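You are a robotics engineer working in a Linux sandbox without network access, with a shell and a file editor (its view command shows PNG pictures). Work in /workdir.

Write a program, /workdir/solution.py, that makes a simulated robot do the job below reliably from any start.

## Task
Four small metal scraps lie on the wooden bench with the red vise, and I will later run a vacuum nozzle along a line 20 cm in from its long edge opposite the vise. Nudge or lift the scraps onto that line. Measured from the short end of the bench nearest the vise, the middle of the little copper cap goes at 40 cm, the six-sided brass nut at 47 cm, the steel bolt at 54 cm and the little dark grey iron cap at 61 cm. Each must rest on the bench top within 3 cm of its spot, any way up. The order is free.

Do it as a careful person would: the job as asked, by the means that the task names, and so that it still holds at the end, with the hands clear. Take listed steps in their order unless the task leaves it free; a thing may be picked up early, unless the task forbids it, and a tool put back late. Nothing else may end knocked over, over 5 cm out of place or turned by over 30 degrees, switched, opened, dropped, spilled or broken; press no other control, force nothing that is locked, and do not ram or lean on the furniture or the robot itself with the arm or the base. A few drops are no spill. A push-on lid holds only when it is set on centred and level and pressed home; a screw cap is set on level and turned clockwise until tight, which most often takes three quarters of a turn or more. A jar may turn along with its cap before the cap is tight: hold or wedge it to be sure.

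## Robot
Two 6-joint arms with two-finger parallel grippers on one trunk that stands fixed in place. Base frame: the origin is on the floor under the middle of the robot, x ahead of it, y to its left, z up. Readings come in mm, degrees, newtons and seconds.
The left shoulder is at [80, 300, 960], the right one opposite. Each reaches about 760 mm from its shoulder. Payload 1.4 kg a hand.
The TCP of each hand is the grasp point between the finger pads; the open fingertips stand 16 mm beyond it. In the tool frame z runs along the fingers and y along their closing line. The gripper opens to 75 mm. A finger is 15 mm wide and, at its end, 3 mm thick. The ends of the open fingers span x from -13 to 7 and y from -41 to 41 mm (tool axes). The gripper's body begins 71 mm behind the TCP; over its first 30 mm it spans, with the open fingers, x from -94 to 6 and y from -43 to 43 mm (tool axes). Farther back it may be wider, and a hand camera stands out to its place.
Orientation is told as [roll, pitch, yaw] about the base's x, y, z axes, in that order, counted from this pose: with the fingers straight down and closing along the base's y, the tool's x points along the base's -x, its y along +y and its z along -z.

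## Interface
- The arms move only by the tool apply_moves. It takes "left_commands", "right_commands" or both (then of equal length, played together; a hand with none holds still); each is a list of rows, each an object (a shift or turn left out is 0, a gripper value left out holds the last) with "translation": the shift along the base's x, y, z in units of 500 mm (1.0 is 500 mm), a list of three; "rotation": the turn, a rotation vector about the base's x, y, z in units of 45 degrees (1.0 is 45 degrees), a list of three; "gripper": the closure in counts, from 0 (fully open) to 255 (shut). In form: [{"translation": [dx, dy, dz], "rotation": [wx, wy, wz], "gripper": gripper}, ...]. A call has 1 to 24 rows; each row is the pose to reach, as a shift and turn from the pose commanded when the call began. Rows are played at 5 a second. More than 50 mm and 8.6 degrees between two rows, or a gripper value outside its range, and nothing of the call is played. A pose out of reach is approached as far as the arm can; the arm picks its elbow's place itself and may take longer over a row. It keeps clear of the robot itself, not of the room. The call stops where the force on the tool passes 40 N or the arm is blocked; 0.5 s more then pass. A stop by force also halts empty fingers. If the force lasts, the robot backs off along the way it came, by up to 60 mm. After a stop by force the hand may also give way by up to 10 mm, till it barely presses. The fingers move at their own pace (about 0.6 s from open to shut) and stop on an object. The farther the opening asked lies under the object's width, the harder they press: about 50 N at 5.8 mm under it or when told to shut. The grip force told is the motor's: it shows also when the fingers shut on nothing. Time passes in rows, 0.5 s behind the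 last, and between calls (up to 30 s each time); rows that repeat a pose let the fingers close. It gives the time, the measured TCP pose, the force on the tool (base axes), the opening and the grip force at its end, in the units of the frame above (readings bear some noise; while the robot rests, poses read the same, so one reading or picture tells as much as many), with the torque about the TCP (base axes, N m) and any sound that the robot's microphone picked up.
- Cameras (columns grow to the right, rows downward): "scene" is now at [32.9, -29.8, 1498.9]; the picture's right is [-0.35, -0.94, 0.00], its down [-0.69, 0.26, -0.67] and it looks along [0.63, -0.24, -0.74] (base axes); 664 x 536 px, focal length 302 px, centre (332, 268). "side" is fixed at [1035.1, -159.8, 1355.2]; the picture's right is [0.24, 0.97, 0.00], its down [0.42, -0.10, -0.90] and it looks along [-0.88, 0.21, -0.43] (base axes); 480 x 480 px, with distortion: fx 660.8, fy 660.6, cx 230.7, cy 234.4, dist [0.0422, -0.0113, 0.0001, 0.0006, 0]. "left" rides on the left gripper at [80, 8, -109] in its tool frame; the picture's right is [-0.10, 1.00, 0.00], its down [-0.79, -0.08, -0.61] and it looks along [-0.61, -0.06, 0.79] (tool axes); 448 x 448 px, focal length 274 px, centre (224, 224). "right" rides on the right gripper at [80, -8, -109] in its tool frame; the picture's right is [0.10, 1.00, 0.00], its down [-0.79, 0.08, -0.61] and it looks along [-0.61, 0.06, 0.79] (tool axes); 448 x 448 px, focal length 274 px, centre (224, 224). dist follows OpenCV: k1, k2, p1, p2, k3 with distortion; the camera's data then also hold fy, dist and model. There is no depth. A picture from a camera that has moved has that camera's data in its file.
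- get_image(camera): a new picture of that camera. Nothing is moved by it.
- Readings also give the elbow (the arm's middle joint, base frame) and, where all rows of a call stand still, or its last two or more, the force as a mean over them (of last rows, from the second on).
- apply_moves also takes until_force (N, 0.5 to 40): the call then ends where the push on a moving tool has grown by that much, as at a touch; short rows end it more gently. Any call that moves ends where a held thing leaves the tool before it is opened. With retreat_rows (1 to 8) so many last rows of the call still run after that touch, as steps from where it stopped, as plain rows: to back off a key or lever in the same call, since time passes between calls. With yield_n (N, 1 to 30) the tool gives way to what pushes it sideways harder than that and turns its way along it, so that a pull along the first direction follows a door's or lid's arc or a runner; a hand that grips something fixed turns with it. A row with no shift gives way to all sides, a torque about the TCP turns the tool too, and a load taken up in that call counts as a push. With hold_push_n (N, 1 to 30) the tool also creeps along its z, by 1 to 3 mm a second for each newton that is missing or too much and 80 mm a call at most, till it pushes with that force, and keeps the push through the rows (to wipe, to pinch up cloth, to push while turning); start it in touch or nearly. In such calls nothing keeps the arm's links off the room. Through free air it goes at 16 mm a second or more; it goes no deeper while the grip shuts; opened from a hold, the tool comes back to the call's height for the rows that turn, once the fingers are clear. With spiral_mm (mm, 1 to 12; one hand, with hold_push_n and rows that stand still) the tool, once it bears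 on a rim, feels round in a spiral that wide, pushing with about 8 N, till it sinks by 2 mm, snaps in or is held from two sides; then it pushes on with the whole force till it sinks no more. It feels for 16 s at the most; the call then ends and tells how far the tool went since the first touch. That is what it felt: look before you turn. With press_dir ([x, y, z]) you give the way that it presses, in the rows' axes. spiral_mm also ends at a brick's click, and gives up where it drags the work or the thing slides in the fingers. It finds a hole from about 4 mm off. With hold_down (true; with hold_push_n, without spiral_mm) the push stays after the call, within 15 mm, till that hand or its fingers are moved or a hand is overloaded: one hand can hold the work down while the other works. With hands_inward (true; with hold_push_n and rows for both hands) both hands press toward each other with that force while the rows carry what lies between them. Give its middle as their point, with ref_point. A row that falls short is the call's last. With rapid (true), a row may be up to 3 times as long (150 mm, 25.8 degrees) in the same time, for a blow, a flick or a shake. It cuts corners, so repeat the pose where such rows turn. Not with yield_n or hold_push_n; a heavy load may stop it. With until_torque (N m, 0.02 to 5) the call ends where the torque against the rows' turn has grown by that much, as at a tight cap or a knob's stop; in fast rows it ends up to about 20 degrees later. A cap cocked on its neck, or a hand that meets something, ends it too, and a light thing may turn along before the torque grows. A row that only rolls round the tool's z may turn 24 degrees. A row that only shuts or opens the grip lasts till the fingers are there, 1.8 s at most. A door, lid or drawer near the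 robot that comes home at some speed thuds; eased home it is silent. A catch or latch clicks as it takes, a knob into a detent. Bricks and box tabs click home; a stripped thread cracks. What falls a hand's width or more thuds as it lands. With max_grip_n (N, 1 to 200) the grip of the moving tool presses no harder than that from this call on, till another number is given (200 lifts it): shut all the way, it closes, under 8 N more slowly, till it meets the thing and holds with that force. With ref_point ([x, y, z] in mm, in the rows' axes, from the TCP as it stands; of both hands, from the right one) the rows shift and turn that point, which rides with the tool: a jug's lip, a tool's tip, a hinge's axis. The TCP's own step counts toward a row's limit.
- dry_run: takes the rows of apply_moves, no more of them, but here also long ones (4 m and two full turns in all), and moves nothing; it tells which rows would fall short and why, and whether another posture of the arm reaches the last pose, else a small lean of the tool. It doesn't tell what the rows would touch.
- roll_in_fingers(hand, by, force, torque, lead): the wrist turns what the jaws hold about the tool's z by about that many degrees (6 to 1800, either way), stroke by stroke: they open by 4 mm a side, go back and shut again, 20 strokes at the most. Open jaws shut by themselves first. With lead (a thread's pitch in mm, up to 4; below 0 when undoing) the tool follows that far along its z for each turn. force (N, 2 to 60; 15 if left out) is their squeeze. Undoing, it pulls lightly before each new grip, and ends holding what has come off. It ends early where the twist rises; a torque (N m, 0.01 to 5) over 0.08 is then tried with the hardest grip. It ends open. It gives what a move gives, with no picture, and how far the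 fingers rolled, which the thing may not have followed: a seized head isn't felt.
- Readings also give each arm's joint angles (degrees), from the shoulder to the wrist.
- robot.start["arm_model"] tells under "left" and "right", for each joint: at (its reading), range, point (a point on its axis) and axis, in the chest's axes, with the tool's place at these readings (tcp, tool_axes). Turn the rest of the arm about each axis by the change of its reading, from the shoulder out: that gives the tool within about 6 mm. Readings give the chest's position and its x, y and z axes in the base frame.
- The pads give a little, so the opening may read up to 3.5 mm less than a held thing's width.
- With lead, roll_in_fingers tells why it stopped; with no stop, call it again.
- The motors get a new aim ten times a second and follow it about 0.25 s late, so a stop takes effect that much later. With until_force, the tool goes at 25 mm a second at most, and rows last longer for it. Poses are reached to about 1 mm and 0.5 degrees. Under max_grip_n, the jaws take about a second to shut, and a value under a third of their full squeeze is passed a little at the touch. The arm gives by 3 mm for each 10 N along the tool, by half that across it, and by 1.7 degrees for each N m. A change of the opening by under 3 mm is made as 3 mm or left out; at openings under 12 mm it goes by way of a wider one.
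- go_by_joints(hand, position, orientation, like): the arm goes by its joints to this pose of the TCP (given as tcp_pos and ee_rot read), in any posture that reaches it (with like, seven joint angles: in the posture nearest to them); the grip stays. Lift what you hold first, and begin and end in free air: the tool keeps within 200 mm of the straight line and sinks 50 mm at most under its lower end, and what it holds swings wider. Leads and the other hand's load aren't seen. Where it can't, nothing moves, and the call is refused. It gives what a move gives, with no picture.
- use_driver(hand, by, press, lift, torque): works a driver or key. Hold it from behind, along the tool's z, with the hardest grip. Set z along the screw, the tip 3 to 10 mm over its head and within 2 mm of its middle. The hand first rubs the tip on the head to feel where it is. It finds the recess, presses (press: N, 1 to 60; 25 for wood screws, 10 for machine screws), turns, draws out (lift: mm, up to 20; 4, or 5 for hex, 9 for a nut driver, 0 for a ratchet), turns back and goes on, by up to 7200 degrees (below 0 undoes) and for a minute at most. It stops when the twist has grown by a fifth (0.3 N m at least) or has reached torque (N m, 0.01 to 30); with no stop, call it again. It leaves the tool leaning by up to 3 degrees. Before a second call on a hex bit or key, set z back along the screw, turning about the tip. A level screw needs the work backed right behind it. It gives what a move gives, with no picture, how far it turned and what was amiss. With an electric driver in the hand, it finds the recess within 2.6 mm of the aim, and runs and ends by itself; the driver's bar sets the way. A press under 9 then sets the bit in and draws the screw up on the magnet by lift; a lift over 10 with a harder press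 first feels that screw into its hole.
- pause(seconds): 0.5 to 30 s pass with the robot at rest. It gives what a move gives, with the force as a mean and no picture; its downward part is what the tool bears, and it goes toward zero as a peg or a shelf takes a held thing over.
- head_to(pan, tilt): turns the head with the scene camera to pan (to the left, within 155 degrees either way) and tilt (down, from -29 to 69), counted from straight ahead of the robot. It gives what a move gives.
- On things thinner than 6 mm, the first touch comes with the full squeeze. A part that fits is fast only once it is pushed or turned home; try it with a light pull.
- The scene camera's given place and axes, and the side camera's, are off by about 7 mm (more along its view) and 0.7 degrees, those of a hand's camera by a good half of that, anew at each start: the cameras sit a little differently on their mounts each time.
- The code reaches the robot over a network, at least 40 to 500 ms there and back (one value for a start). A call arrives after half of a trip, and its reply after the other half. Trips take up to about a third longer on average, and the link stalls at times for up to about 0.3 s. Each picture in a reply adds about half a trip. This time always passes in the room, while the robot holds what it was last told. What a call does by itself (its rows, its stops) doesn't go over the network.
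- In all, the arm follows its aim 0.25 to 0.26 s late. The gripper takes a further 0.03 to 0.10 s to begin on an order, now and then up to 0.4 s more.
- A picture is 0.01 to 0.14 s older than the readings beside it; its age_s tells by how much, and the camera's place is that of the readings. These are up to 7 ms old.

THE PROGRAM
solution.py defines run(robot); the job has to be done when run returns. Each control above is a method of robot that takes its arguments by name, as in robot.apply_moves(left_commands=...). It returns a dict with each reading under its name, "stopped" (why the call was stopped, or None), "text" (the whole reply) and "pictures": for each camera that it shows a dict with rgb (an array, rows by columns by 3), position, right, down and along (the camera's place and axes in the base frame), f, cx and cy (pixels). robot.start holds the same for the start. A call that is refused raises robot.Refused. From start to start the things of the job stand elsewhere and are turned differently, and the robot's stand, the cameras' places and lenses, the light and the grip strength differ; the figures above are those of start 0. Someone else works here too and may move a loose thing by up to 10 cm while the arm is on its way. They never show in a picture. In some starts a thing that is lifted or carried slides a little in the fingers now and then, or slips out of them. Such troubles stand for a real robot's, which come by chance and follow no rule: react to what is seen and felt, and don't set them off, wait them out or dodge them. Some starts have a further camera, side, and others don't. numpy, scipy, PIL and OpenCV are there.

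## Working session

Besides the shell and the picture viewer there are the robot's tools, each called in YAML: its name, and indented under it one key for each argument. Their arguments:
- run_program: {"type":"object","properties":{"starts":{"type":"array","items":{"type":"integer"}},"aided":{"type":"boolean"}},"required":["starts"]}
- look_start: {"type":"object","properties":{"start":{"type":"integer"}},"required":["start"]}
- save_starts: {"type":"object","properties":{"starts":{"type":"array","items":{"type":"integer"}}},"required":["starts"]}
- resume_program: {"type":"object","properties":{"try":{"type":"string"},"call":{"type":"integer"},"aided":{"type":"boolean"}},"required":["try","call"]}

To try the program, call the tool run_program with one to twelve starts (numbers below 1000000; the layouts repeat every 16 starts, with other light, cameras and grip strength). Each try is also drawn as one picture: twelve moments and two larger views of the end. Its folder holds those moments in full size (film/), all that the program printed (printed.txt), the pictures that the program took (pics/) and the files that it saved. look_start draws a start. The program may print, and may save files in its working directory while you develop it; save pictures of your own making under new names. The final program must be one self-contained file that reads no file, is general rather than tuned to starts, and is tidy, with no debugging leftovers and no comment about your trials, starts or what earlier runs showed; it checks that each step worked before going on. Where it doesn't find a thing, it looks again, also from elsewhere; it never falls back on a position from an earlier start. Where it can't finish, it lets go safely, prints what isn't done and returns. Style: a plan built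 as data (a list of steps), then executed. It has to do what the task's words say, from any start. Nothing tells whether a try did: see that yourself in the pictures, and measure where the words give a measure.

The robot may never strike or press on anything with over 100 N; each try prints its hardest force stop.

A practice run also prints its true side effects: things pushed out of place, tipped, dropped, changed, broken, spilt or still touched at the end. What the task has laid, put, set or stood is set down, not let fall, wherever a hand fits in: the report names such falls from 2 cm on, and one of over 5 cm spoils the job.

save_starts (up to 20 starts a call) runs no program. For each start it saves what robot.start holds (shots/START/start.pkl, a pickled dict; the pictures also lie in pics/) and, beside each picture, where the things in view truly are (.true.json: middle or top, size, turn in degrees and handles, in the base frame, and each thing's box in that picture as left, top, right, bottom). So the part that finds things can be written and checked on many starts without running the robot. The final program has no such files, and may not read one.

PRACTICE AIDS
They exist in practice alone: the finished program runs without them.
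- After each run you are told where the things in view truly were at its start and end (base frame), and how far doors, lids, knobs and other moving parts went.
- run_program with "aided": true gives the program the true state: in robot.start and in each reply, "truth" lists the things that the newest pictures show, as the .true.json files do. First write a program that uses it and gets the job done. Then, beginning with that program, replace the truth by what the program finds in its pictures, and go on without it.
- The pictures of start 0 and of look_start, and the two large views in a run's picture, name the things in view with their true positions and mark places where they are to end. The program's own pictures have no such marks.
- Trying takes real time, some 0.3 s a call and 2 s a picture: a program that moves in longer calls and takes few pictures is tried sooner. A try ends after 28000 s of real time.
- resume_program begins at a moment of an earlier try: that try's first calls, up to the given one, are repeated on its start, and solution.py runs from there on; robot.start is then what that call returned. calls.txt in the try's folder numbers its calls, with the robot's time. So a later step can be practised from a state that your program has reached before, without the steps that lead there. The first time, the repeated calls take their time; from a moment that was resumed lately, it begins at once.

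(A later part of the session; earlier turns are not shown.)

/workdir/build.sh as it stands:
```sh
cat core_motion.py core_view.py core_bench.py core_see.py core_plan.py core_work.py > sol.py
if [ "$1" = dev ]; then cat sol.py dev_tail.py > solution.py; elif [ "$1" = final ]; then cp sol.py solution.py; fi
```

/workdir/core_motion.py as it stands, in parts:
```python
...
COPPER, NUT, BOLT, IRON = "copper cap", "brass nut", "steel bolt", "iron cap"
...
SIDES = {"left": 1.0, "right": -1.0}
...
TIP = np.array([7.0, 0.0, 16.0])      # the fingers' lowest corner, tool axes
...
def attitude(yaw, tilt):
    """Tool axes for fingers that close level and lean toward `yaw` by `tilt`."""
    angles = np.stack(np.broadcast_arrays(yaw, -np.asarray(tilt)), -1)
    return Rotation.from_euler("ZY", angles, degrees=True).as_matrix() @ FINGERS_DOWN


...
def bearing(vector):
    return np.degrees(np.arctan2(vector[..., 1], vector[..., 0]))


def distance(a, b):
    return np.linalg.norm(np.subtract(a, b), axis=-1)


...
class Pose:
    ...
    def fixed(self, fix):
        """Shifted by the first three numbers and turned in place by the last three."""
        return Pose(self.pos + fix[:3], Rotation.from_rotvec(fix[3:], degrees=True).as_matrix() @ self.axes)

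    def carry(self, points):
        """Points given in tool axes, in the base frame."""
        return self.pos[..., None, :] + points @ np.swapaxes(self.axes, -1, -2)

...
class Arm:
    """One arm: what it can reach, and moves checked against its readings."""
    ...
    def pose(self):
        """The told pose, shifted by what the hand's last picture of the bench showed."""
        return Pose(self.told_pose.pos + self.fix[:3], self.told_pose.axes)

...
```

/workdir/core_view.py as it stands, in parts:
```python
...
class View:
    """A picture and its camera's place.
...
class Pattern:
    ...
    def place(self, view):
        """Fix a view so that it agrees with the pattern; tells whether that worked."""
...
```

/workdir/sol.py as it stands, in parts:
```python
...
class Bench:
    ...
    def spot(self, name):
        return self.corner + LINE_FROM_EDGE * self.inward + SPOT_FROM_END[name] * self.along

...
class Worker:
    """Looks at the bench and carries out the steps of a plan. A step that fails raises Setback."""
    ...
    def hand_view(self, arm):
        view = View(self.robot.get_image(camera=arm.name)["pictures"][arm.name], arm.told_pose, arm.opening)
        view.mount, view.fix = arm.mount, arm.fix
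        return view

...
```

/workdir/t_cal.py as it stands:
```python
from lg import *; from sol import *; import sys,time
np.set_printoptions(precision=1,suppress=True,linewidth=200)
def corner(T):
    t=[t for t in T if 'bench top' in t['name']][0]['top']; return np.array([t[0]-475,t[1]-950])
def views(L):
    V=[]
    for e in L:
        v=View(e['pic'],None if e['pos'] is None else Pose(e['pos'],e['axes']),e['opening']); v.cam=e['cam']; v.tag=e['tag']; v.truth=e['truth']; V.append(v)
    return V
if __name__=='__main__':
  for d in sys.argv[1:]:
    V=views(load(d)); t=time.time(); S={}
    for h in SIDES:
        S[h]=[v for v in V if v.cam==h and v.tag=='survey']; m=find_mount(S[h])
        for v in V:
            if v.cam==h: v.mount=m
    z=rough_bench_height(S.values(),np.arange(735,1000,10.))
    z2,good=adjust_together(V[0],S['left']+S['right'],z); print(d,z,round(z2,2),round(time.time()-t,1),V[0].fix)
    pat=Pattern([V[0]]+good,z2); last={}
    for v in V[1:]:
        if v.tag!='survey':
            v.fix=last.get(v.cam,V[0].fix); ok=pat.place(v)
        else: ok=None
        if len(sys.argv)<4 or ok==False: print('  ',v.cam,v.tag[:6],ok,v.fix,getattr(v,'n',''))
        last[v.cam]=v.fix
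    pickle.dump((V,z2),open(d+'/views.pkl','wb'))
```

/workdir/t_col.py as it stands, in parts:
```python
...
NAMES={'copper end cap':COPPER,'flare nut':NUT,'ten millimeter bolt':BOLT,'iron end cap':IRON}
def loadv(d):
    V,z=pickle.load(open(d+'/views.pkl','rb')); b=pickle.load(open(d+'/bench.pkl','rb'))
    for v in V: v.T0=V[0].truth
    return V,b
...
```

```bash
cd /workdir && cat > dev_tail.py <<'E'


# ======== development only
import time as _time, pickle as _pickle
np.set_printoptions(precision=1, suppress=True, linewidth=200)
_N={'copper end cap':COPPER,'flare nut':NUT,'ten millimeter bolt':BOLT,'iron end cap':IRON}
_S={'truth':{}, 'low':False, 'calls':0, 'views':[]}
_play=Arm.play
def play(self, rows, **o):
    try: return _play(self, rows, **o)
    finally:
        r=self.readings; n=self.name
        if _S['low'] or r['stopped'] or 'out of reach' in r['text']:
            w=_S['w']; tip=self.pose.carry(TIP[None])[0]
            print('      %s cmd'%n[0], np.array(rows[-1].get('translation',[0,0,0]))*500, 'tip', tip-[0,0,w.bench.z if w.bench else 0], 'F', np.array(r[n+'_contact_force']), 'w',r[n+'_width'], r[n+'_grip_force'], r['stopped'] or '', 'OUT OF REACH' if 'out of reach' in r['text'] else '')
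Arm.play=play
def _wrap(cls,name,after=None,low=None):
    f=getattr(cls,name)
    def g(self,*a,**k):
        if low is not None: old=_S['low']; _S['low']=low
        try: r=f(self,*a,**k)
        finally:
            if low is not None: _S['low']=old
        if after: after(self,r,*a)
        return r
    setattr(cls,name,g)
def _stock(w,r,views):
    b=w.bench; print('  stock', len(views),'z %.1f'%b.z, b.corner, {n[:6]:(s.xy, round(float(distance(s.xy,b.spot(n))))) for n,s in w.scraps.items()})
_wrap(Worker,'take_stock',_stock)
_wrap(Worker,'survey',lambda w,r: print('  mounts',[a.mount for a in w.arms]))
_wrap(Worker,'find_hand',lambda w,r,a: print('    fix',a.fix,r is not None,'tip h %.1f'%(a.pose.carry(TIP[None])[0,2]-w.bench.z)))
_wrap(Worker,'look_closely',lambda w,r,a,s: print('    close',r.name,r.xy,round(r.yaw),'moved',r.xy-s.xy))
_wrap(Arm,'lower',lambda a,r,g: print('    lowered %.1f'%r,'xy err',a.pose.pos[:2]-g.pos[:2]),low=True)
_wrap(Arm,'set_opening',lambda a,r,o: print('    opening',o,a.opening,a.readings[a.name+'_grip_force'],np.array(a.readings[a.name+'_contact_force'])) if o<60 else 0)
def execute(self,steps):
    _S['w']=self
    for name,*a in steps:
        d=[(x.arm.name,x.xy,round(x.yaw),x.tilt,x.opening,round(x.cost,1)) for x in a if isinstance(x,Stance)] if name in('approach','set_down') else a[0].name if name=='take' else ''
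        print('STEP',name,d,'t=%.0f'%max(x.readings['time_s'] for x in self.arms))
        getattr(self,name)(*a)
        if name=='take' and 'truth' in self.robot.start:
            arm=a[1].arm; v=self.hand_view(arm); ok=self.pattern.place(v)
            print('    held look',ok,v.fix,'tip h %.1f'%(v.hand.fixed(v.fix).carry(TIP[None])[0,2]-self.bench.z))
Worker.execute=execute
_vi=View.__init__
E
sh build.sh dev; python -c "import solution"
```

```text
(no output)
```

run_program:
  starts: [0,127]
  aided: true

```text
start 0: the program ran to its end; ended at 416 s after 279 calls; force stops 0; side effects: none; picture: runs/007_start0/film.png
truly, at the start (base frame, mm): copper end cap middle [364.0, -187.0, 908.0], turned 150.0 degrees; island bench top top [825.0, 450.0, 900.0], turned 90.0 degrees; flare nut middle [369.0, -137.0, 909.0], turned -32.0 degrees; ten millimeter bolt middle [400.0, 52.0, 908.0], turned 120.0 degrees; iron end cap middle [469.0, 114.0, 908.0], turned -127.0 degrees; oil measuring jug middle [535.0, -302.0, 965.0], turned 130.0 degrees; greasy sprocket middle [600.0, 300.0, 910.0], turned 90.0 degrees; greasy pulley middle [650.0, 460.0, 916.0], turned 90.0 degrees
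truly, at the end (base frame, mm): copper end cap middle [553.0, -96.0, 908.0], turned 139.0 degrees; island bench top top [825.0, 450.0, 900.0], turned 90.0 degrees; flare nut middle [554.0, -25.0, 909.0], turned -30.0 degrees; ten millimeter bolt middle [552.0, 43.0, 908.0], turned 152.0 degrees; iron end cap middle [552.0, 112.0, 908.0], turned -117.0 degrees; oil measuring jug middle [535.0, -302.0, 965.0], turned 130.0 degrees; greasy sprocket middle [600.0, 300.0, 910.0], turned 90.0 degrees
truly, parts that move: idler arm bearing slides from 0 (shut) to 10 (open) mm: 0 at the start, 0 to 0 on the way, 0 at the end; v blocks drawer slides from 0 (shut) to 265 (open) mm: 0 at the start, 0 to 0 on the way, 0 at the end; squares drawer slides from 0 (shut) to 265 (open) mm: 0 at the start, 0 to 0 on the way, 0 at the end
tip [402.7  51.3   1.5] F [-1.3  1.8  3.5] w 44.8 0.0  
      l cmd [-0.6  1.  -1.5] tip [402.8  51.4   1.3] F [-0.5  1.3  5.8] w 44.8 0.0  
      l cmd [-0.7  0.9 -1.3] tip [403.1  52.    1.1] F [-1.9  1.   4.4] w 44.8 0.1  
      l cmd [-1.   0.3 -1.1] tip [402.9  51.8   1. ] F [-4.7  2.4  3. ] w 44.8 0.0  
      l cmd [-0.8  0.5 -1. ] tip [402.6  51.5   1. ] F [-2.2  2.1  4.2] w 44.8 0.1  
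      l cmd [-0.5  0.8 -1. ] tip [402.7  51.6   1. ] F [1.  1.2 4.8] w 44.8 0.0  
      l cmd [-0.6  0.7 -1. ] tip [402.8  51.9   1. ] F [-0.8  0.9  5.5] w 44.8 0.0  
      l cmd [-0.7  0.4 -1. ] tip [402.9  52.    0.9] F [-0.5 -0.4  5. ] w 44.8 0.1  
    lowered 0.9 xy err [ 0.8 -0.3]
    opening 0.0 8.4 27.8 [-3.8  3.   3.2]
    held look True [ 0.2  4.1  1.7 -2.8  0.4 -1.2] tip h 1.4
STEP carry  t=357
    fix [-2.   2.1  1.1 -2.6  0.4 -1.5] True tip h 27.4
    fix [-1.3  2.4  1.1 -2.7  0.3 -1.3] True tip h 18.1
    fix [-0.8  2.   0.5 -2.8  0.3 -1.4] True tip h 17.7
STEP set_down [('left', array([554. ,  42.6]), -28, np.float64(35.0), 46.0, np.float64(0.5))] t=367
      l cmd [ 3.6 -0.6 -8.7] tip [555.4  42.6  14.5] F [ 0.4 -0.5  2.1] w 8.4 26.8  
      l cmd [-2.4  0.5 -5.5] tip [553.1  44.3   7.3] F [-5.9  2.4 -1.2] w 8.4 27.5  
      l cmd [ 2.3 -2.4 -7.3] tip [553.9  44.1   1.4] F [-6.5  3.6 -0.9] w 8.4 27.5  
      l cmd [ 1.3 -2.1 -1.4] tip [558.7  40.6   1.1] F [-2.7  2.2  1.2] w 8.4 27.4  
      l cmd [-3.2  1.1 -1.1] tip [558.3  40.2   1.2] F [ 0.2 -0.2  1.2] w 8.4 27.5  
      l cmd [-2.8  1.5 -1.2] tip [558.4  40.5   1.2] F [ 3.2 -2.1  3.6] w 8.4 27.8  
      l cmd [-2.9  1.2 -1.2] tip [557.9  40.3   1.4] F [ 5.7 -2.8  3.7] w 8.4 27.7  
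      l cmd [-2.3  1.4 -1.3] tip [557.5  40.    1.1] F [-1.1  0.5  1.7] w 8.4 27.2  
      l cmd [-2.   1.7 -1.1] tip [556.8  40.8   1.1] F [-1.   0.1  1.1] w 8.4 27.3  
      l cmd [-1.3  1.  -1.1] tip [556.7  40.7   1.2] F [ 1.7 -1.4  1.3] w 8.4 27.1  
      l cmd [-1.2  1.1 -1.2] tip [556.  42.   1.] F [ 2.5 -1.3  1.3] w 8.4 27.8  
      l cmd [-0.6 -0.2 -1. ] tip [555.7  41.5   0.9] F [ 1.6 -0.3  2.3] w 8.4 27.0  
    lowered 0.9 xy err [ 0.3 -0.3]
    opening 46.0 46.2 0.2 [-1.7 -0.5  3.2]
STEP withdraw  t=381
Setback: the left hand fell short of its way.
    opening 46.5 46.5 0.1 [-1.1  0.5 -1.6]
  stock 5 z 897.8 [ 354.  -497.4] {'iron c': (array([554. , 112.6]), 0), 'copper': (array([554.5, -97.4]), 0), 'brass ': (array([556. , -25.4]), 3), 'steel ': (array([555. ,  42.1]), 1)}
All four scraps lie on their spots.

start 127: the program ran to its end; ended at 564 s after 327 calls; force stops 0; side effects: none; picture: runs/007_start127/film.png
truly, at the start (base frame, mm): copper end cap middle [585.0, -16.0, 908.0], turned 94.0 degrees; island bench top top [925.0, 500.0, 900.0], turned 90.0 degrees; flare nut middle [486.0, 45.0, 909.0], turned -60.0 degrees; ten millimeter bolt middle [643.0, 169.0, 908.0], turned 120.0 degrees; iron end cap middle [498.0, 312.0, 908.0], turned -42.0 degrees; oil measuring jug middle [635.0, -252.0, 965.0], turned 130.0 degrees; greasy sprocket middle [700.0, 350.0, 910.0], turned 90.0 degrees; greasy pulley middle [750.0, 510.0, 916.0], turned 90.0 degrees
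truly, at the end (base frame, mm): copper end cap middle [650.0, -45.0, 908.0], turned 88.0 degrees; island bench top top [925.0, 500.0, 900.0], turned 90.0 degrees; flare nut middle [648.0, 29.0, 909.0], turned -26.0 degrees; ten millimeter bolt middle [657.0, 98.0, 908.0], turned 162.0 degrees; iron end cap middle [648.0, 168.0, 908.0], turned -55.0 degrees
truly, parts that move: idler arm bearing slides from 0 (shut) to 10 (open) mm: 0 at the start, 0 to 0 on the way, 0 at the end; squares drawer slides from 0 (shut) to 265 (open) mm: 0 at the start, 0 to 0 on the way, 0 at the end; v blocks drawer slides from 0 (shut) to 265 (open) mm: 0 at the start, 0 to 0 on the way, 0 at the end
9   6.7 -14.1   2.7   4.6  -0.7] True tip h 24.6
    close brass nut [486.8  41.1] 0 moved [0.  3.5]
      l cmd [ -2.2  -1.2 -15.6] tip [490.2  38.8  16.8] F [1.  0.4 1.5] w 45.2 0.1  
      l cmd [-2.9  1.5 -7.8] tip [487.1  40.9   6.1] F [-0.6  0.4  2.1] w 45.2 0.0  
      l cmd [ 2.1 -4.1 -6.2] tip [489.1  38.4   1.3] F [-4.   2.6  2.4] w 45.2 0.1  
      l cmd [ 0.1 -1.7 -1.3] tip [489.1  38.1   1.3] F [-4.   3.6  2.5] w 45.2 0.1  
      l cmd [ 0.1 -1.4 -1.3] tip [490.2  33.9   1.4] F [-5.1  3.5  3.3] w 45.2 0.0  
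      l cmd [-0.8  2.7 -1.3] tip [491.   35.5   1.7] F [ 0.7 -0.3  2.9] w 45.2 0.0  
      l cmd [-1.6  1.1 -1.6] tip [490.3  34.8   1.1] F [-4.7  1.8  1.1] w 45.2 0.1  
      l cmd [-0.9  1.8 -1.1] tip [491.1  35.8   1.1] F [-3.8  1.9  1.9] w 45.2 0.0  
      l cmd [-1.7  0.8 -1.1] tip [490.4  35.1   1.2] F [-2.1  1.1  1.2] w 45.2 0.0  
      l cmd [-1.1  1.5 -1.2] tip [490.6  35.9   1. ] F [-7.4  2.6 -0.4] w 45.2 0.1  
      l cmd [-1.3  0.8 -1. ] tip [490.4  35.6   1.3] F [ 0.  -0.9  2.2] w 45.2 0.0  
      l cmd [-1.1  1.1 -1.3] tip [490.8  36.3   1.3] F [ 0.7 -1.3  3.3] w 45.2 0.4  
    lowered 1.3 xy err [ 1.5 -0.4]
    opening 0.0 20.3 15.1 [ 2.2 -2.1  3.8]
    held look True [  5.3   5.9 -13.2   2.1   3.8  -0.7] tip h 0.9
STEP carry  t=506
    fix [  4.2   6.8 -16.    2.8   4.7  -0.8] True tip h 30.1
    fix [  2.9   7.5 -16.7   2.9   4.7  -0.8] True tip h 20.5
    fix [ -6.3  11.3 -21.5   3.1   5.2  -0.5] True tip h 13.9
STEP set_down [('left', array([650.2,  23. ]), -25, np.float64(50.0), 46.0, np.float64(5.2))] t=517
      l cmd [12.3 -6.  -4.9] tip [651.   23.2   8.8] F [-14.    7.6  -3.1] w 20.3 15.0  
      l cmd [ 3.7 -2.4 -8.8] tip [654.5  20.8   4.3] F [-6.7  4.   0.1] w 20.3 15.0  
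      l cmd [ 0.3 -0.  -4.2] tip [657.3  19.2   5.6] F [ 4.5 -3.3  1.9] w 20.3 15.3  
      l cmd [-2.5  1.6 -5.5] tip [657.2  19.8   4.4] F [ 5.9 -3.3  5.4] w 20.3 14.5  
      l cmd [-2.3  1.  -4.3] tip [657.1  20.1   3.9] F [ 6.2 -2.9  5.3] w 20.3 15.1  
      l cmd [-2.2  0.6 -3.8] tip [656.8  19.3   3.8] F [ 2.7 -1.4  4. ] w 20.3 14.8  
    lowered 3.7 xy err [ 1.9 -1.4]
    opening 46.0 46.1 0.0 [ 3.5 -1.2  5.9]
STEP withdraw  t=526
Setback: the left hand fell short of its way.
    opening 46.4 46.4 0.1 [ 7.3 -3.1  1.7]
  stock 5 z 902.6 [ 446.9 -445.6] {'iron c': (array([645.6, 161. ]), 6), 'brass ': (array([646.7,  23. ]), 4), 'copper': (array([648.7, -49. ]), 2), 'steel ': (array([655.2,  90. ]), 5)}
All four scraps lie on their spots.
```

```bash
cd /workdir && grep -v ' cmd ' runs/007_start0/printed.txt | cut -c1-220; grep -n -B3 -A3 -E 'Setback|REACH' runs/007_start127/printed.txt | cut -c1-220; tail -30 runs/007_start0/calls.txt | cut -c1-250
```

```text
STEP raise_hands  t=0
  stock 9 z 897.8 [ 354.  -497.4] {'iron c': (array([472.5, 112.6]), 82), 'steel ': (array([399.5,  50.6]), 155), 'copper': (array([ 367. , -188.4]), 208), 'brass ': (array([ 372.5, -137.9]), 212)}
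  mounts [array([-2.6, -3.9,  5.2]), array([-1.5, -3.8,  2.9])]
STEP approach [('left', array([472.5, 112.6]), -24, np.float64(30.0), 46.0, np.float64(0.2))] t=43
    opening 46.0 45.1 0.0 [-0.5 -2.6 -3. ]
STEP take iron cap t=68
    fix [-1.3  1.6  1.4 -3.   0.1 -0.9] True tip h 56.5
    close iron cap [471.5 114.6] 0 moved [-1.  2.]
    fix [-1.   1.2  1.3 -3.   0.1 -1. ] True tip h 21.3
    close iron cap [471.  115.1] 0 moved [-0.5  0.5]
    lowered 1.4 xy err [-0.8  0.4]
    opening 0.0 21.0 10.3 [-7.1  3.3  8. ]
    held look True [-0.4  3.8  2.2 -2.9 -0.1 -0.7] tip h 1.9
STEP carry  t=87
    fix [-1.   1.7  1.5 -3.   0.1 -1.1] True tip h 27.8
    fix [-0.3  2.2  1.4 -3.   0.  -1. ] True tip h 18.4
STEP set_down [('left', array([554. , 112.6]), -21, np.float64(30.0), 46.0, np.float64(0.2))] t=94
    lowered 1.6 xy err [ 0.3 -0.2]
    opening 46.0 45.6 0.0 [-6.3  1.4  4.9]
STEP withdraw  t=108
Setback: the left hand fell short of its way.
    opening 45.9 45.9 0.1 [-0.2 -1.  -1.7]
  stock 5 z 897.8 [ 354.  -497.4] {'iron c': (array([554. , 112.6]), 0), 'copper': (array([ 364.5, -188.4]), 210), 'steel ': (array([402. ,  48.1]), 152), 'brass ': (array([ 370.5, -137.9]), 214)}
STEP approach [('right', array([ 364.5, -188.4]), 35, np.float64(30.0), 46.0, np.float64(0.6))] t=143
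    opening 46.0 45.1 0.0 [-0.4  2.4 -1.2]
STEP take copper cap t=160
    fix [-0.5 -1.6  1.6 -0.8 -1.4  1.2] True tip h 59.0
    close copper cap [ 366.5 -187.9] 0 moved [2.  0.5]
    fix [-0.1 -2.2  1.5 -0.7 -1.4  1.2] True tip h 27.3
    close copper cap [ 366.  -188.4] 0 moved [-0.5 -0.5]
    lowered 1.3 xy err [-0.4 -0. ]
    opening 0.0 19.6 9.3 [-8.9 -3.6 13.6]
    held look True [-0.1 -2.5  2.2 -0.4 -1.4  1.2] tip h 1.7
STEP carry  t=177
    fix [-0.5 -1.9  1.1 -0.8 -1.3  1.3] True tip h 21.9
    fix [-0.1 -1.7  1.2 -0.8 -1.3  1.2] True tip h 19.4
    fix [ 0.2 -3.7  0.9 -0.9 -1.   1. ] True tip h 19.0
    fix [ 0.3 -3.2  0.4 -1.1 -0.8  0.9] True tip h 18.5
STEP set_down [('right', array([554. , -97.4]), 22, np.float64(30.0), 46.0, np.float64(0.3))] t=189
    lowered 1.5 xy err [1.3 1.1]
    opening 46.0 46.2 0.1 [ 0.8 -0.8  3.6]
STEP withdraw  t=203
Setback: the right hand fell short of its way.
    opening 46.5 46.5 0.0 [-1.1 -0.9 -2. ]
  stock 5 z 897.8 [ 354.  -497.4] {'iron c': (array([554. , 112.6]), 0), 'copper': (array([554.5, -97.4]), 0), 'brass ': (array([ 370.5, -137.4]), 214), 'steel ': (array([402. ,  48.1]), 152)}
STEP approach [('right', array([ 370.5, -137.4]), 28, np.float64(35.0), 46.0, np.float64(0.5))] t=237
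    opening 46.0 46.5 0.1 [-1.2  2.4 -1.3]
STEP take brass nut t=250
    fix [-0.9 -2.5  0.9 -1.1 -1.2  0.9] True tip h 62.8
    close brass nut [ 372.  -137.4] 0 moved [1.5 0. ]
    fix [-0.4 -2.9  1.  -1.1 -1.2  0.9] True tip h 24.4
    close brass nut [ 368.  -139.9] 0 moved [-4.  -2.5]
    lowered 1.3 xy err [ 0.2 -0.1]
    opening 0.0 20.4 14.7 [-6.3 -4.6 10. ]
    held look True [-1.7 -2.7  2.1 -1.  -1.1  1.2] tip h 2.1
STEP carry  t=267
    fix [-0.3 -3.3  0.4 -1.1 -1.2  0.9] True tip h 24.7
    fix [ 0.3 -3.4  0.1 -1.1 -1.1  1. ] True tip h 19.2
    fix [ 0.5 -3.3 -0.2 -1.1 -1.1  0.9] True tip h 20.1
    fix [ 1.1 -3.4 -0.9 -1.2 -0.9  0.9] True tip h 18.5
STEP set_down [('right', array([554. , -27.4]), 29, np.float64(35.0), 46.0, np.float64(0.5))] t=279
    lowered 1.2 xy err [0.7 0.7]
    opening 46.0 46.2 0.0 [ 1.8 -1.1  4.4]
STEP withdraw  t=292
Setback: the right hand fell short of its way.
    opening 46.5 46.5 0.1 [-0.1  0.  -2.2]
  stock 5 z 897.8 [ 354.  -497.4] {'iron c': (array([554. , 112.6]), 0), 'copper': (array([555. , -97.4]), 1), 'brass ': (array([556.5, -25.4]), 3), 'steel ': (array([399.5,  50.6]), 155)}
STEP approach [('left', array([399.5,  50.6]), -51, np.float64(35.0), 46.0, np.float64(1.3))] t=328
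    opening 46.0 44.8 0.1 [ 0.2 -0.2 -0.4]
STEP take steel bolt t=340
    fix [-1.3  3.3  1.4 -2.6  0.5 -0.9] True tip h 61.3
    close steel bolt [401.   52.1] 120 moved [1.5 1.5]
    fix [-0.5  3.6  1.  -2.6  0.5 -0.9] True tip h 25.1
    close steel bolt [401.   53.6] 120 moved [0.  1.5]
    lowered 0.9 xy err [ 0.8 -0.3]
    opening 0.0 8.4 27.8 [-3.8  3.   3.2]
    held look True [ 0.2  4.1  1.7 -2.8  0.4 -1.2] tip h 1.4
STEP carry  t=357
    fix [-2.   2.1  1.1 -2.6  0.4 -1.5] True tip h 27.4
    fix [-1.3  2.4  1.1 -2.7  0.3 -1.3] True tip h 18.1
    fix [-0.8  2.   0.5 -2.8  0.3 -1.4] True tip h 17.7
STEP set_down [('left', array([554. ,  42.6]), -28, np.float64(35.0), 46.0, np.float64(0.5))] t=367
    lowered 0.9 xy err [ 0.3 -0.3]
    opening 46.0 46.2 0.2 [-1.7 -0.5  3.2]
STEP withdraw  t=381
Setback: the left hand fell short of its way.
    opening 46.5 46.5 0.1 [-1.1  0.5 -1.6]
  stock 5 z 897.8 [ 354.  -497.4] {'iron c': (array([554. , 112.6]), 0), 'copper': (array([554.5, -97.4]), 0), 'brass ': (array([556. , -25.4]), 3), 'steel ': (array([555. ,  42.1]), 1)}
All four scraps lie on their spots.
71-      l cmd [-0.8  0.4 -1.4] tip [656.1  91.6   1.3] F [-2.2  0.   1.6] w 8.4 31.9  
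72-      l cmd [-0.6 -0.3 -1.3] tip [656.   91.1   1.3] F [ 3.8 -0.6  4.2] w 8.4 31.9  
73-    lowered 1.3 xy err [ 0.5 -0.2]
74:      l cmd [0 0 0] tip [657.6  91.1   3.5] F [ 1.7 -2.2  1.2] w 46.4 0.0  OUT OF REACH
75-    opening 46.0 46.4 0.0 [ 1.7 -2.2  1.2]
76-STEP withdraw  t=194
77:Setback: the left hand fell short of its way.
78-    opening 46.4 46.4 0.1 [ 4.9 -2.3  0.2]
79-  stock 5 z 902.6 [ 446.9 -445.6] {'iron c': (array([498.1, 304. ]), 208), 'brass ': (array([486.8,  40.1]), 164), 'copper': (array([646.2, -49. ]), 4), 'steel ': (array([655.1,  89.3]), 6)}
80-STEP approach [('left', array([498.1, 304. ]), 1, np.float64(45.0), 46.0, np.float64(1.0))] t=232
--
115-      l cmd [-0.7  0.8 -1.7] tip [652.7 161.8   1.4] F [-5.1  0.8  0.3] w 20.9 16.6  
116-      l cmd [ 2.1  0.2 -1.4] tip [651.7 162.8   1.1] F [ 1.4 -0.2  4.5] w 20.9 16.5  
117-    lowered 1.2 xy err [-3.   0.7]
118:      l cmd [0 0 0] tip [653.3 162.    3.4] F [2.3 0.2 1.6] w 46.1 0.0  OUT OF REACH
119-    opening 46.0 46.1 0.0 [2.3 0.2 1.6]
120-STEP withdraw  t=290
121:Setback: the left hand fell short of its way.
122-    opening 46.1 46.1 0.0 [ 2.  -0.3 -1.3]
123-  stock 5 z 902.6 [ 446.9 -445.6] {'iron c': (array([645.1, 161. ]), 6), 'brass ': (array([486.8,  40.1]), 164), 'copper': (array([648.7, -49. ]), 2), 'steel ': (array([655.2,  90. ]), 5)}
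124-STEP approach [('left', array([486.8,  40.1]), -31, np.float64(50.0), 46.0, np.float64(1.2))] t=328
125-    opening 46.0 45.2 0.0 [ 0.  -1.8 -1.3]
126-STEP take brass nut t=341
127-    fix [0. 0. 0. 0. 0. 0.] False tip h 58.8
128:Setback: the left hand's picture doesn't fit the bench.
129-    opening 45.2 45.2 0.1 [-1.7  0.8  0.1]
130-  stock 5 z 902.6 [ 446.9 -445.6] {'brass ': (array([486.8,  40.1]), 164), 'iron c': (array([645.1, 161. ]), 6), 'copper': (array([648.7, -49. ]), 2), 'steel ': (array([655.1,  91.8]), 5)}
131-STEP approach [('left', array([486.8,  40.1]), -46, np.float64(50.0), 46.0, np.float64(1.6))] t=377
132-    opening 46.0 46.4 0.1 [-1.5 -1.2 -3.2]
133-STEP take brass nut t=389
134-    fix [0. 0. 0. 0. 0. 0.] False tip h 55.5
135:Setback: the left hand's picture doesn't fit the bench.
136-    opening 46.4 46.4 0.0 [-4.7  2.2 -1.3]
137-  stock 5 z 902.6 [ 446.9 -445.6] {'brass ': (array([486.8,  40.1]), 164), 'iron c': (array([645.1, 161. ]), 6), 'copper': (array([648.7, -49. ]), 2), 'steel ': (array([655.1,  89.3]), 6)}
138-STEP approach [('left', array([486.8,  40.1]), -16, np.float64(50.0), 46.0, np.float64(1.6))] t=425
139-    opening 46.0 46.4 0.0 [-0.3 -0.4 -1.1]
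140-STEP take brass nut t=438
141-    fix [0. 0. 0. 0. 0. 0.] False tip h 60.4
142:Setback: the left hand's picture doesn't fit the bench.
143-    opening 46.4 46.4 0.0 [-0.9  0.6  1.4]
144-  stock 5 z 902.6 [ 446.9 -445.6] {'brass ': (array([486.8,  40.1]), 164), 'iron c': (array([645.6, 161. ]), 6), 'copper': (array([646.2, -49. ]), 4), 'steel ': (array([655.1,  91.8]), 5)}
145-STEP approach [('left', array([486.8,  40.1]), -61, np.float64(50.0), 46.0, np.float64(1.8))] t=474
--
178-    lowered 3.7 xy err [ 1.9 -1.4]
179-    opening 46.0 46.1 0.0 [ 3.5 -1.2  5.9]
180-STEP withdraw  t=526
181:Setback: the left hand fell short of its way.
182-    opening 46.4 46.4 0.1 [ 7.3 -3.1  1.7]
183-  stock 5 z 902.6 [ 446.9 -445.6] {'iron c': (array([645.6, 161. ]), 6), 'brass ': (array([646.7,  23. ]), 4), 'copper': (array([648.7, -49. ]), 2), 'steel ': (array([655.2,  90. ]), 5)}
184-All four scraps lie on their spots.
250 372.1 s apply_moves
251 373.1 s apply_moves
252 374.0 s apply_moves
253 375.1 s apply_moves
254 376.0 s apply_moves
255 376.9 s apply_moves
256 377.8 s apply_moves
257 378.7 s apply_moves
258 380.6 s apply_moves
259 382.1 s apply_moves
260 384.6 s apply_moves
261 385.7 s apply_moves
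262 388.4 s apply_moves
263 390.9 s apply_moves
264 392.2 s head_to
265 392.3 s get_image
266 394.3 s apply_moves
267 396.6 s apply_moves
268 396.8 s get_image
269 399.8 s apply_moves
270 400.0 s get_image
271 401.6 s apply_moves
272 404.1 s apply_moves
273 405.6 s apply_moves
274 407.9 s apply_moves
275 408.1 s get_image
276 411.1 s apply_moves
277 411.3 s get_image
278 413.1 s apply_moves
279 415.8 s apply_moves
```

View /workdir/runs/007_start127/film.png

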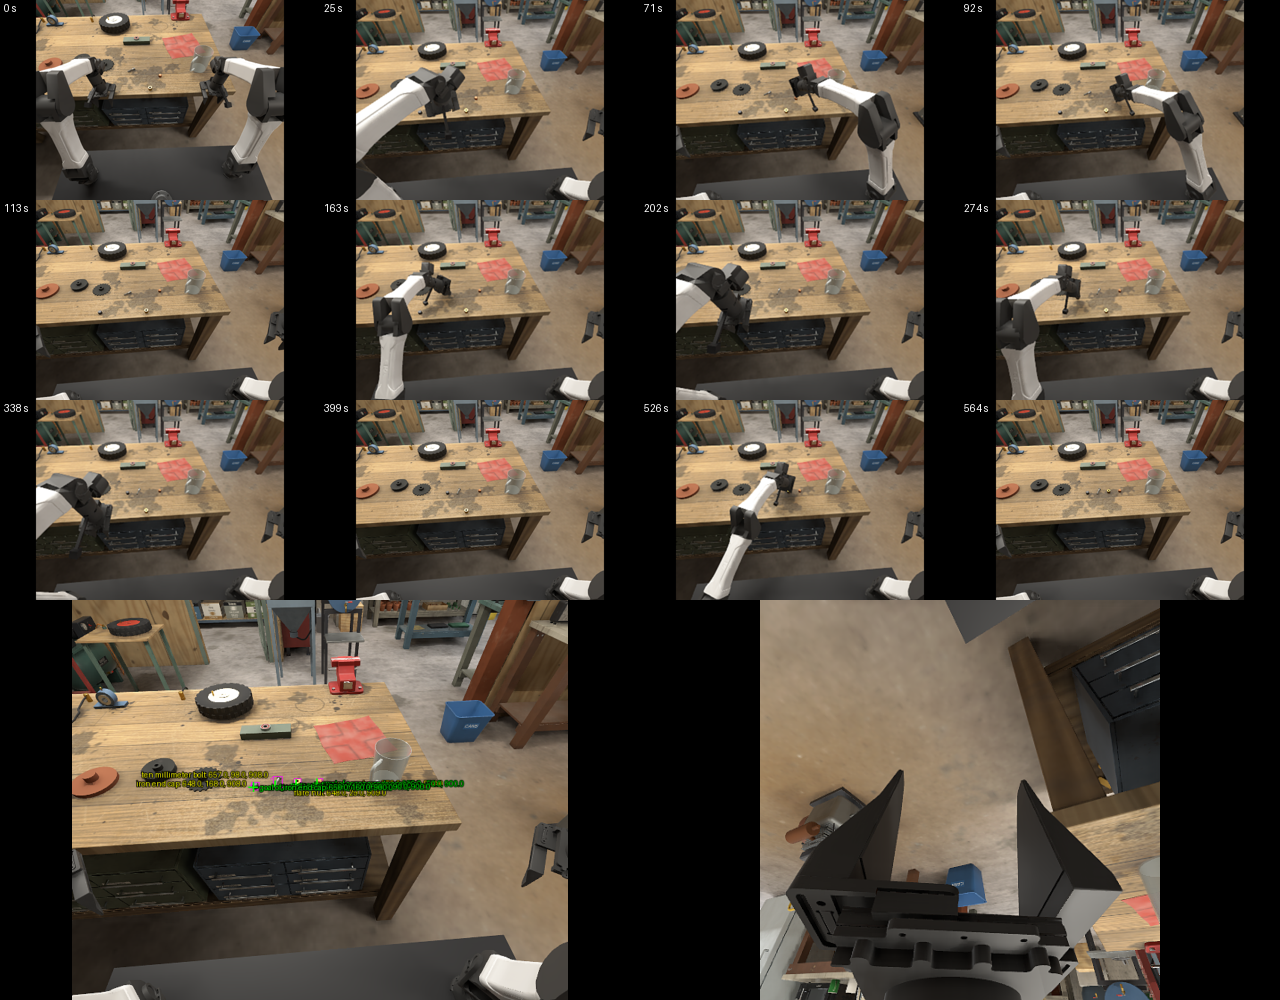

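```bash
cd /workdir && cat > t_fix.py <<'E'
from t_col import *
for d in sorted(glob.glob('runs/006_*'))+['runs/005_start10']:
    V,b=loadv(d)
    for h in SIDES:
        S=[v for v in V if v.cam==h and v.tag=='survey']; H=[v for v in V if v.cam==h and v.tag in NAMES][::2]
        f=lambda v: np.r_[v.fix[:3],v.fix[3:]@attitude(bearing(v.hand.axes[:,1])-90,0)]
        print(d[14:],h[0],'mean',np.mean([f(v) for v in S],0),'sd',np.std([f(v) for v in S],0),'hover',*[f(v) for v in H])
E
python t_fix.py; sed -n 1,40p runs/007_start127/printed.txt | cut -c1-200
```

```text
0 l mean [-2.2  0.5  1.4  2.1 -1.2  0.7] sd [2.2 3.2 2.9 0.7 2.1 0.3] hover [-2.1  2.6  1.9  1.6 -2.1  1.4] [-1.  -0.1  1.   3.1 -1.2  0.4]
0 r mean [-1.3 -1.4  0.3  1.3 -0.6 -0.9] sd [1.  2.7 0.6 0.4 0.4 0.1] hover [-1.5  0.9  1.1  0.9 -0.7 -1.3] [-1.5 -1.4  0.5  1.7 -0.6 -1.1]
110 l mean [-0.1  4.9 -1.1  1.4  2.4  0.8] sd [2.5 7.1 2.4 2.3 1.4 0.2] hover [-0.5 10.1  0.1  2.9  2.5  0.8] [-2.   5.5  2.7  1.8  3.2  0.8]
110 r mean [-2.2 -4.   0.9 -1.2  2.2  0.2] sd [1.5 5.7 1.8 2.  1.4 0.2] hover [-3.4 -1.9 -0.8  0.3  3.5 -0.3] [-2.7 -7.8 -2.  -1.1  3.4 -0.3]
127 l mean [ 4.7 -0.  -9.   0.   3.7  0.8] sd [ 1.9 12.9  2.2  3.7  1.4  0.1] hover [-14.3   3.  -16.2   2.9   5.4   0.4] [-0.8 -8.1 -7.   0.1  5.1  1.1]
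127 r mean [-3.4  0.3  6.5  1.2 -1.6  0. ] sd [1.  3.8 1.3 1.5 0.5 0.2] hover [-6.6  2.3  7.6  0.2 -1.9 -0.2] [-4.4  2.5  6.   1.6 -1.8 -0.2]
19 l mean [-0.4  2.7 -0.4  0.9  1.3 -1.9] sd [1.3 5.3 1.2 1.1 0.9 0.2] hover [-0.7  5.4 -2.   1.7  2.2 -1.9] [-1.7  2.6 -1.8  0.8  1.7 -1.8]
19 r mean [-0.7 -2.8  0.2 -1.9  1.1  2.3] sd [1.  3.8 0.6 0.9 0.6 0.1] hover [-1.8 -2.8 -0.8 -1.3  1.5  1.8] [-2.3 -5.2 -1.3 -1.8  1.7  1.9]
37 l mean [ 0.5  2.1 -3.   0.1  2.5 -0.2] sd [0.9 7.3 1.5 2.2 1.1 0.1] hover [-1.5  3.   1.4  1.   3.4 -0.1] [-1.9 -1.4 -3.8  0.1  3.4  0.1]
37 r mean [-1.1 -1.9  1.7  2.9  1.  -0.8] sd [2.4 3.2 1.9 1.4 1.5 0.4] hover [-2.4 -2.5  2.6  4.3  0.2 -1.3] [-0.2 -4.2  0.   3.8  1.6 -0.5]
55 l mean [-1.5 -1.6  1.8 -1.1 -0.9  1.8] sd [1.5 1.8 1.  0.7 0.8 0.1] hover [-0.  -0.8  2.5 -1.8 -1.1  1.9] [-2.3 -0.4  2.7 -1.  -1.   2.2]
55 r mean [ 0.5 -1.9 -2.8 -1.4  1.   2.6] sd [0.9 3.8 0.5 0.9 0.6 0.2] hover [ 0.5 -2.3 -1.7 -0.3  1.   2.7] [-0.9 -3.6 -2.3 -0.6  1.6  2.8]
75 l mean [ 1.6  5.1 -2.7  0.1  1.1 -2. ] sd [1.6 3.1 1.4 1.3 1.2 0.3] hover [ 2.1  6.8 -0.6 -0.6  2.3 -1.8] [ 0.3  6.  -3.1 -0.7  1.4 -1.9]
75 r mean [-7.5 -1.9  8.1 -0.6 -2.2  2.6] sd [2.4 8.1 1.8 2.2 0.9 0.3] hover [-2.7  2.5  7.7 -2.2 -3.2  2.4] [-5.7  4.1  7.9 -0.1 -3.2  2.6]
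93 l mean [ 1.2  1.2 -4.5 -1.7  1.3  1.2] sd [2.2 5.1 1.2 1.5 0.9 0.2] hover [ 2.1  3.1 -3.6 -0.8  1.9  1.4] [-0.9 -0.2 -1.5 -1.4  1.6  1.7]
93 r mean [-2.   0.1  5.7  0.7 -1.9 -0.7] sd [1.  5.4 1.1 1.6 0.5 0.1] hover [-5.4  5.5  4.5 -0.6 -2.  -1. ] [-4.8  4.   4.4  0.7 -2.2 -0.9]
10 l mean [-3.   0.1  3.7  0.3 -3.2  1.1] sd [3.  7.7 0.5 1.6 0.4 0.2] hover [ 1.4  7.6  0.3 -1.6 -2.8  1.6] [-5.3  1.9  3.1  0.  -3.2  1.8]
10 r mean [-2.2 -2.3  0.1 -1.7 -2.1  0.8] sd [2.5 4.2 0.2 1.  0.9 0.2] hover [-4.6  4.1 -2.7 -2.9 -1.  -0.2] [-4.9 -3.2 -3.2 -1.9 -1.8 -0.1]
STEP raise_hands  t=0
  stock 9 z 902.6 [ 446.9 -445.6] {'brass ': (array([486.8,  40.1]), 164), 'iron c': (array([498.1, 304. ]), 208), 'copper': (array([584.4, -20.6]), 70), 'steel ': (array([640.5, 162. ]), 70)}
  mounts [array([-1.2,  0.5,  1.8]), array([-1.2, -2.8, -8. ])]
STEP approach [('right', array([584.4, -20.6]), 28, np.float64(50.0), 46.0, np.float64(1.2))] t=48
    opening 46.0 44.9 0.1 [-0.8  1.3 -1.7]
STEP take copper cap t=71
    fix [-6.3 -1.7  9.3 -0.4 -2.3 -0.4] True tip h 68.0
    close copper cap [583.4 -20.6] 0 moved [-1.  0.]
    fix [-7.5 -0.3 10.1 -0.5 -2.2 -0.3] True tip h 27.4
    close copper cap [582.9 -21.1] 0 moved [-0.5 -0.5]
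      r cmd [  8.1   1.5 -18.5] tip [583.8 -17.3  12.2] F [-6.7 -2.   0.5] w 44.9 0.1  
      r cmd [-0.2 -3.3 -3.2] tip [585.  -18.7  10.6] F [0.7 0.9 1. ] w 44.9 0.1  
      r cmd [  2.4   0.1 -10.6] tip [586.3 -18.7   0.7] F [-3.1 -1.   2.1] w 44.9 0.0  
      r cmd [ 1.  -0.  -0.7] tip [586.6 -18.6   0.8] F [-5.6 -2.4  1.5] w 44.9 0.0  
      r cmd [ 0.7 -0.1 -0.8] tip [586.8 -18.5   0.7] F [-6.8 -3.2  1.7] w 44.9 0.0  
      r cmd [ 0.5 -0.2 -0.7] tip [588.6 -18.8   0.5] F [-12.5  -6.    2. ] w 44.9 0.0  
      r cmd [-1.2  0.1 -0.5] tip [588.8 -17.9   1.2] F [2.7 1.7 1.6] w 44.9 0.1  
      r cmd [-1.4 -0.8 -1.2] tip [589.  -18.5   0.6] F [-0.8 -0.9  2.2] w 44.9 0.1  
      r cmd [-1.6 -0.2 -0.6] tip [588.8 -18.3   0.4] F [-5.1 -3.7  1.3] w 44.9 0.0  
      r cmd [-1.4 -0.4 -0.4] tip [588.8 -18.3   0.6] F [0.6 0.5 2.1] w 44.9 0.0  
      r cmd [-1.4 -0.3 -0.6] tip [588.7 -18.3   0.6] F [2.7 3.  3.6] w 44.9 0.0  
      r cmd [-1.3 -0.3 -0.6] tip [588.5 -18.    0.5] F [1.8 0.5 3.1] w 44.9 0.1  
    lowered 0.5 xy err [1.1 0.6]
    opening 0.0 19.4 16.2 [2.3 0.7 1.8]
    held look False [-7.5 -0.3 10.1 -0.5 -2.2 -0.3] tip h 0.5
STEP carry  t=90
    fix [-8.1 -0.2  9.5 -0.4 -2.4 -0.1] True tip h 32.6
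    fix [-7.6 -0.1  9.3 -0.7 -2.7 -0.7] True tip h 21.7
STEP set_down [('right', array([649.7, -47. ]), 23, np.float64(50.0), 46.0, np.float64(3.2))] t=98
      r cmd [  2.5  -0.1 -12.7] tip [650.9 -45.9  12.5] F [0.3 0.8 1.1] w 19.4 15.9  
      r cmd [-0.4 -0.8 -3.5] tip [650.9 -46.9   9.3] F [3.7 2.5 2.1] w 19.4 16.2  
      r cmd [ 3.4  1.9 -9.3] tip [652.9 -45.2   0.3] F [3.4 1.6 1. ] w 19.4 16.7 stopped in row 3 (right hand): the force on the tool changed by as much as was asked; the commanded pose now lies on th
    lowered 0.3 xy err [-1.3 -0.1]
    opening 46.0 45.5 0.1 [2.9 2.  0.9]
STEP withdraw  t=104
STEP check  t=112
  stock 5 z 902.6 [ 446.9 -445.6] {'iron c': (array([498.1, 304. ]), 208), 'brass ': (array([486.8,  40.1]), 164), 'copper': (array([648.7, -49. ]), 2), 'steel ': (array([638., 164.]), 72)}
STEP approach [('left', array([640.5, 162. ]), -43, np.float64(50.0), 46.0, np.float64(3.8))] t=140
    opening 46.0 45.2 0.0 [-1.4 -1.3 -2.4]
STEP take steel bolt t=153
```

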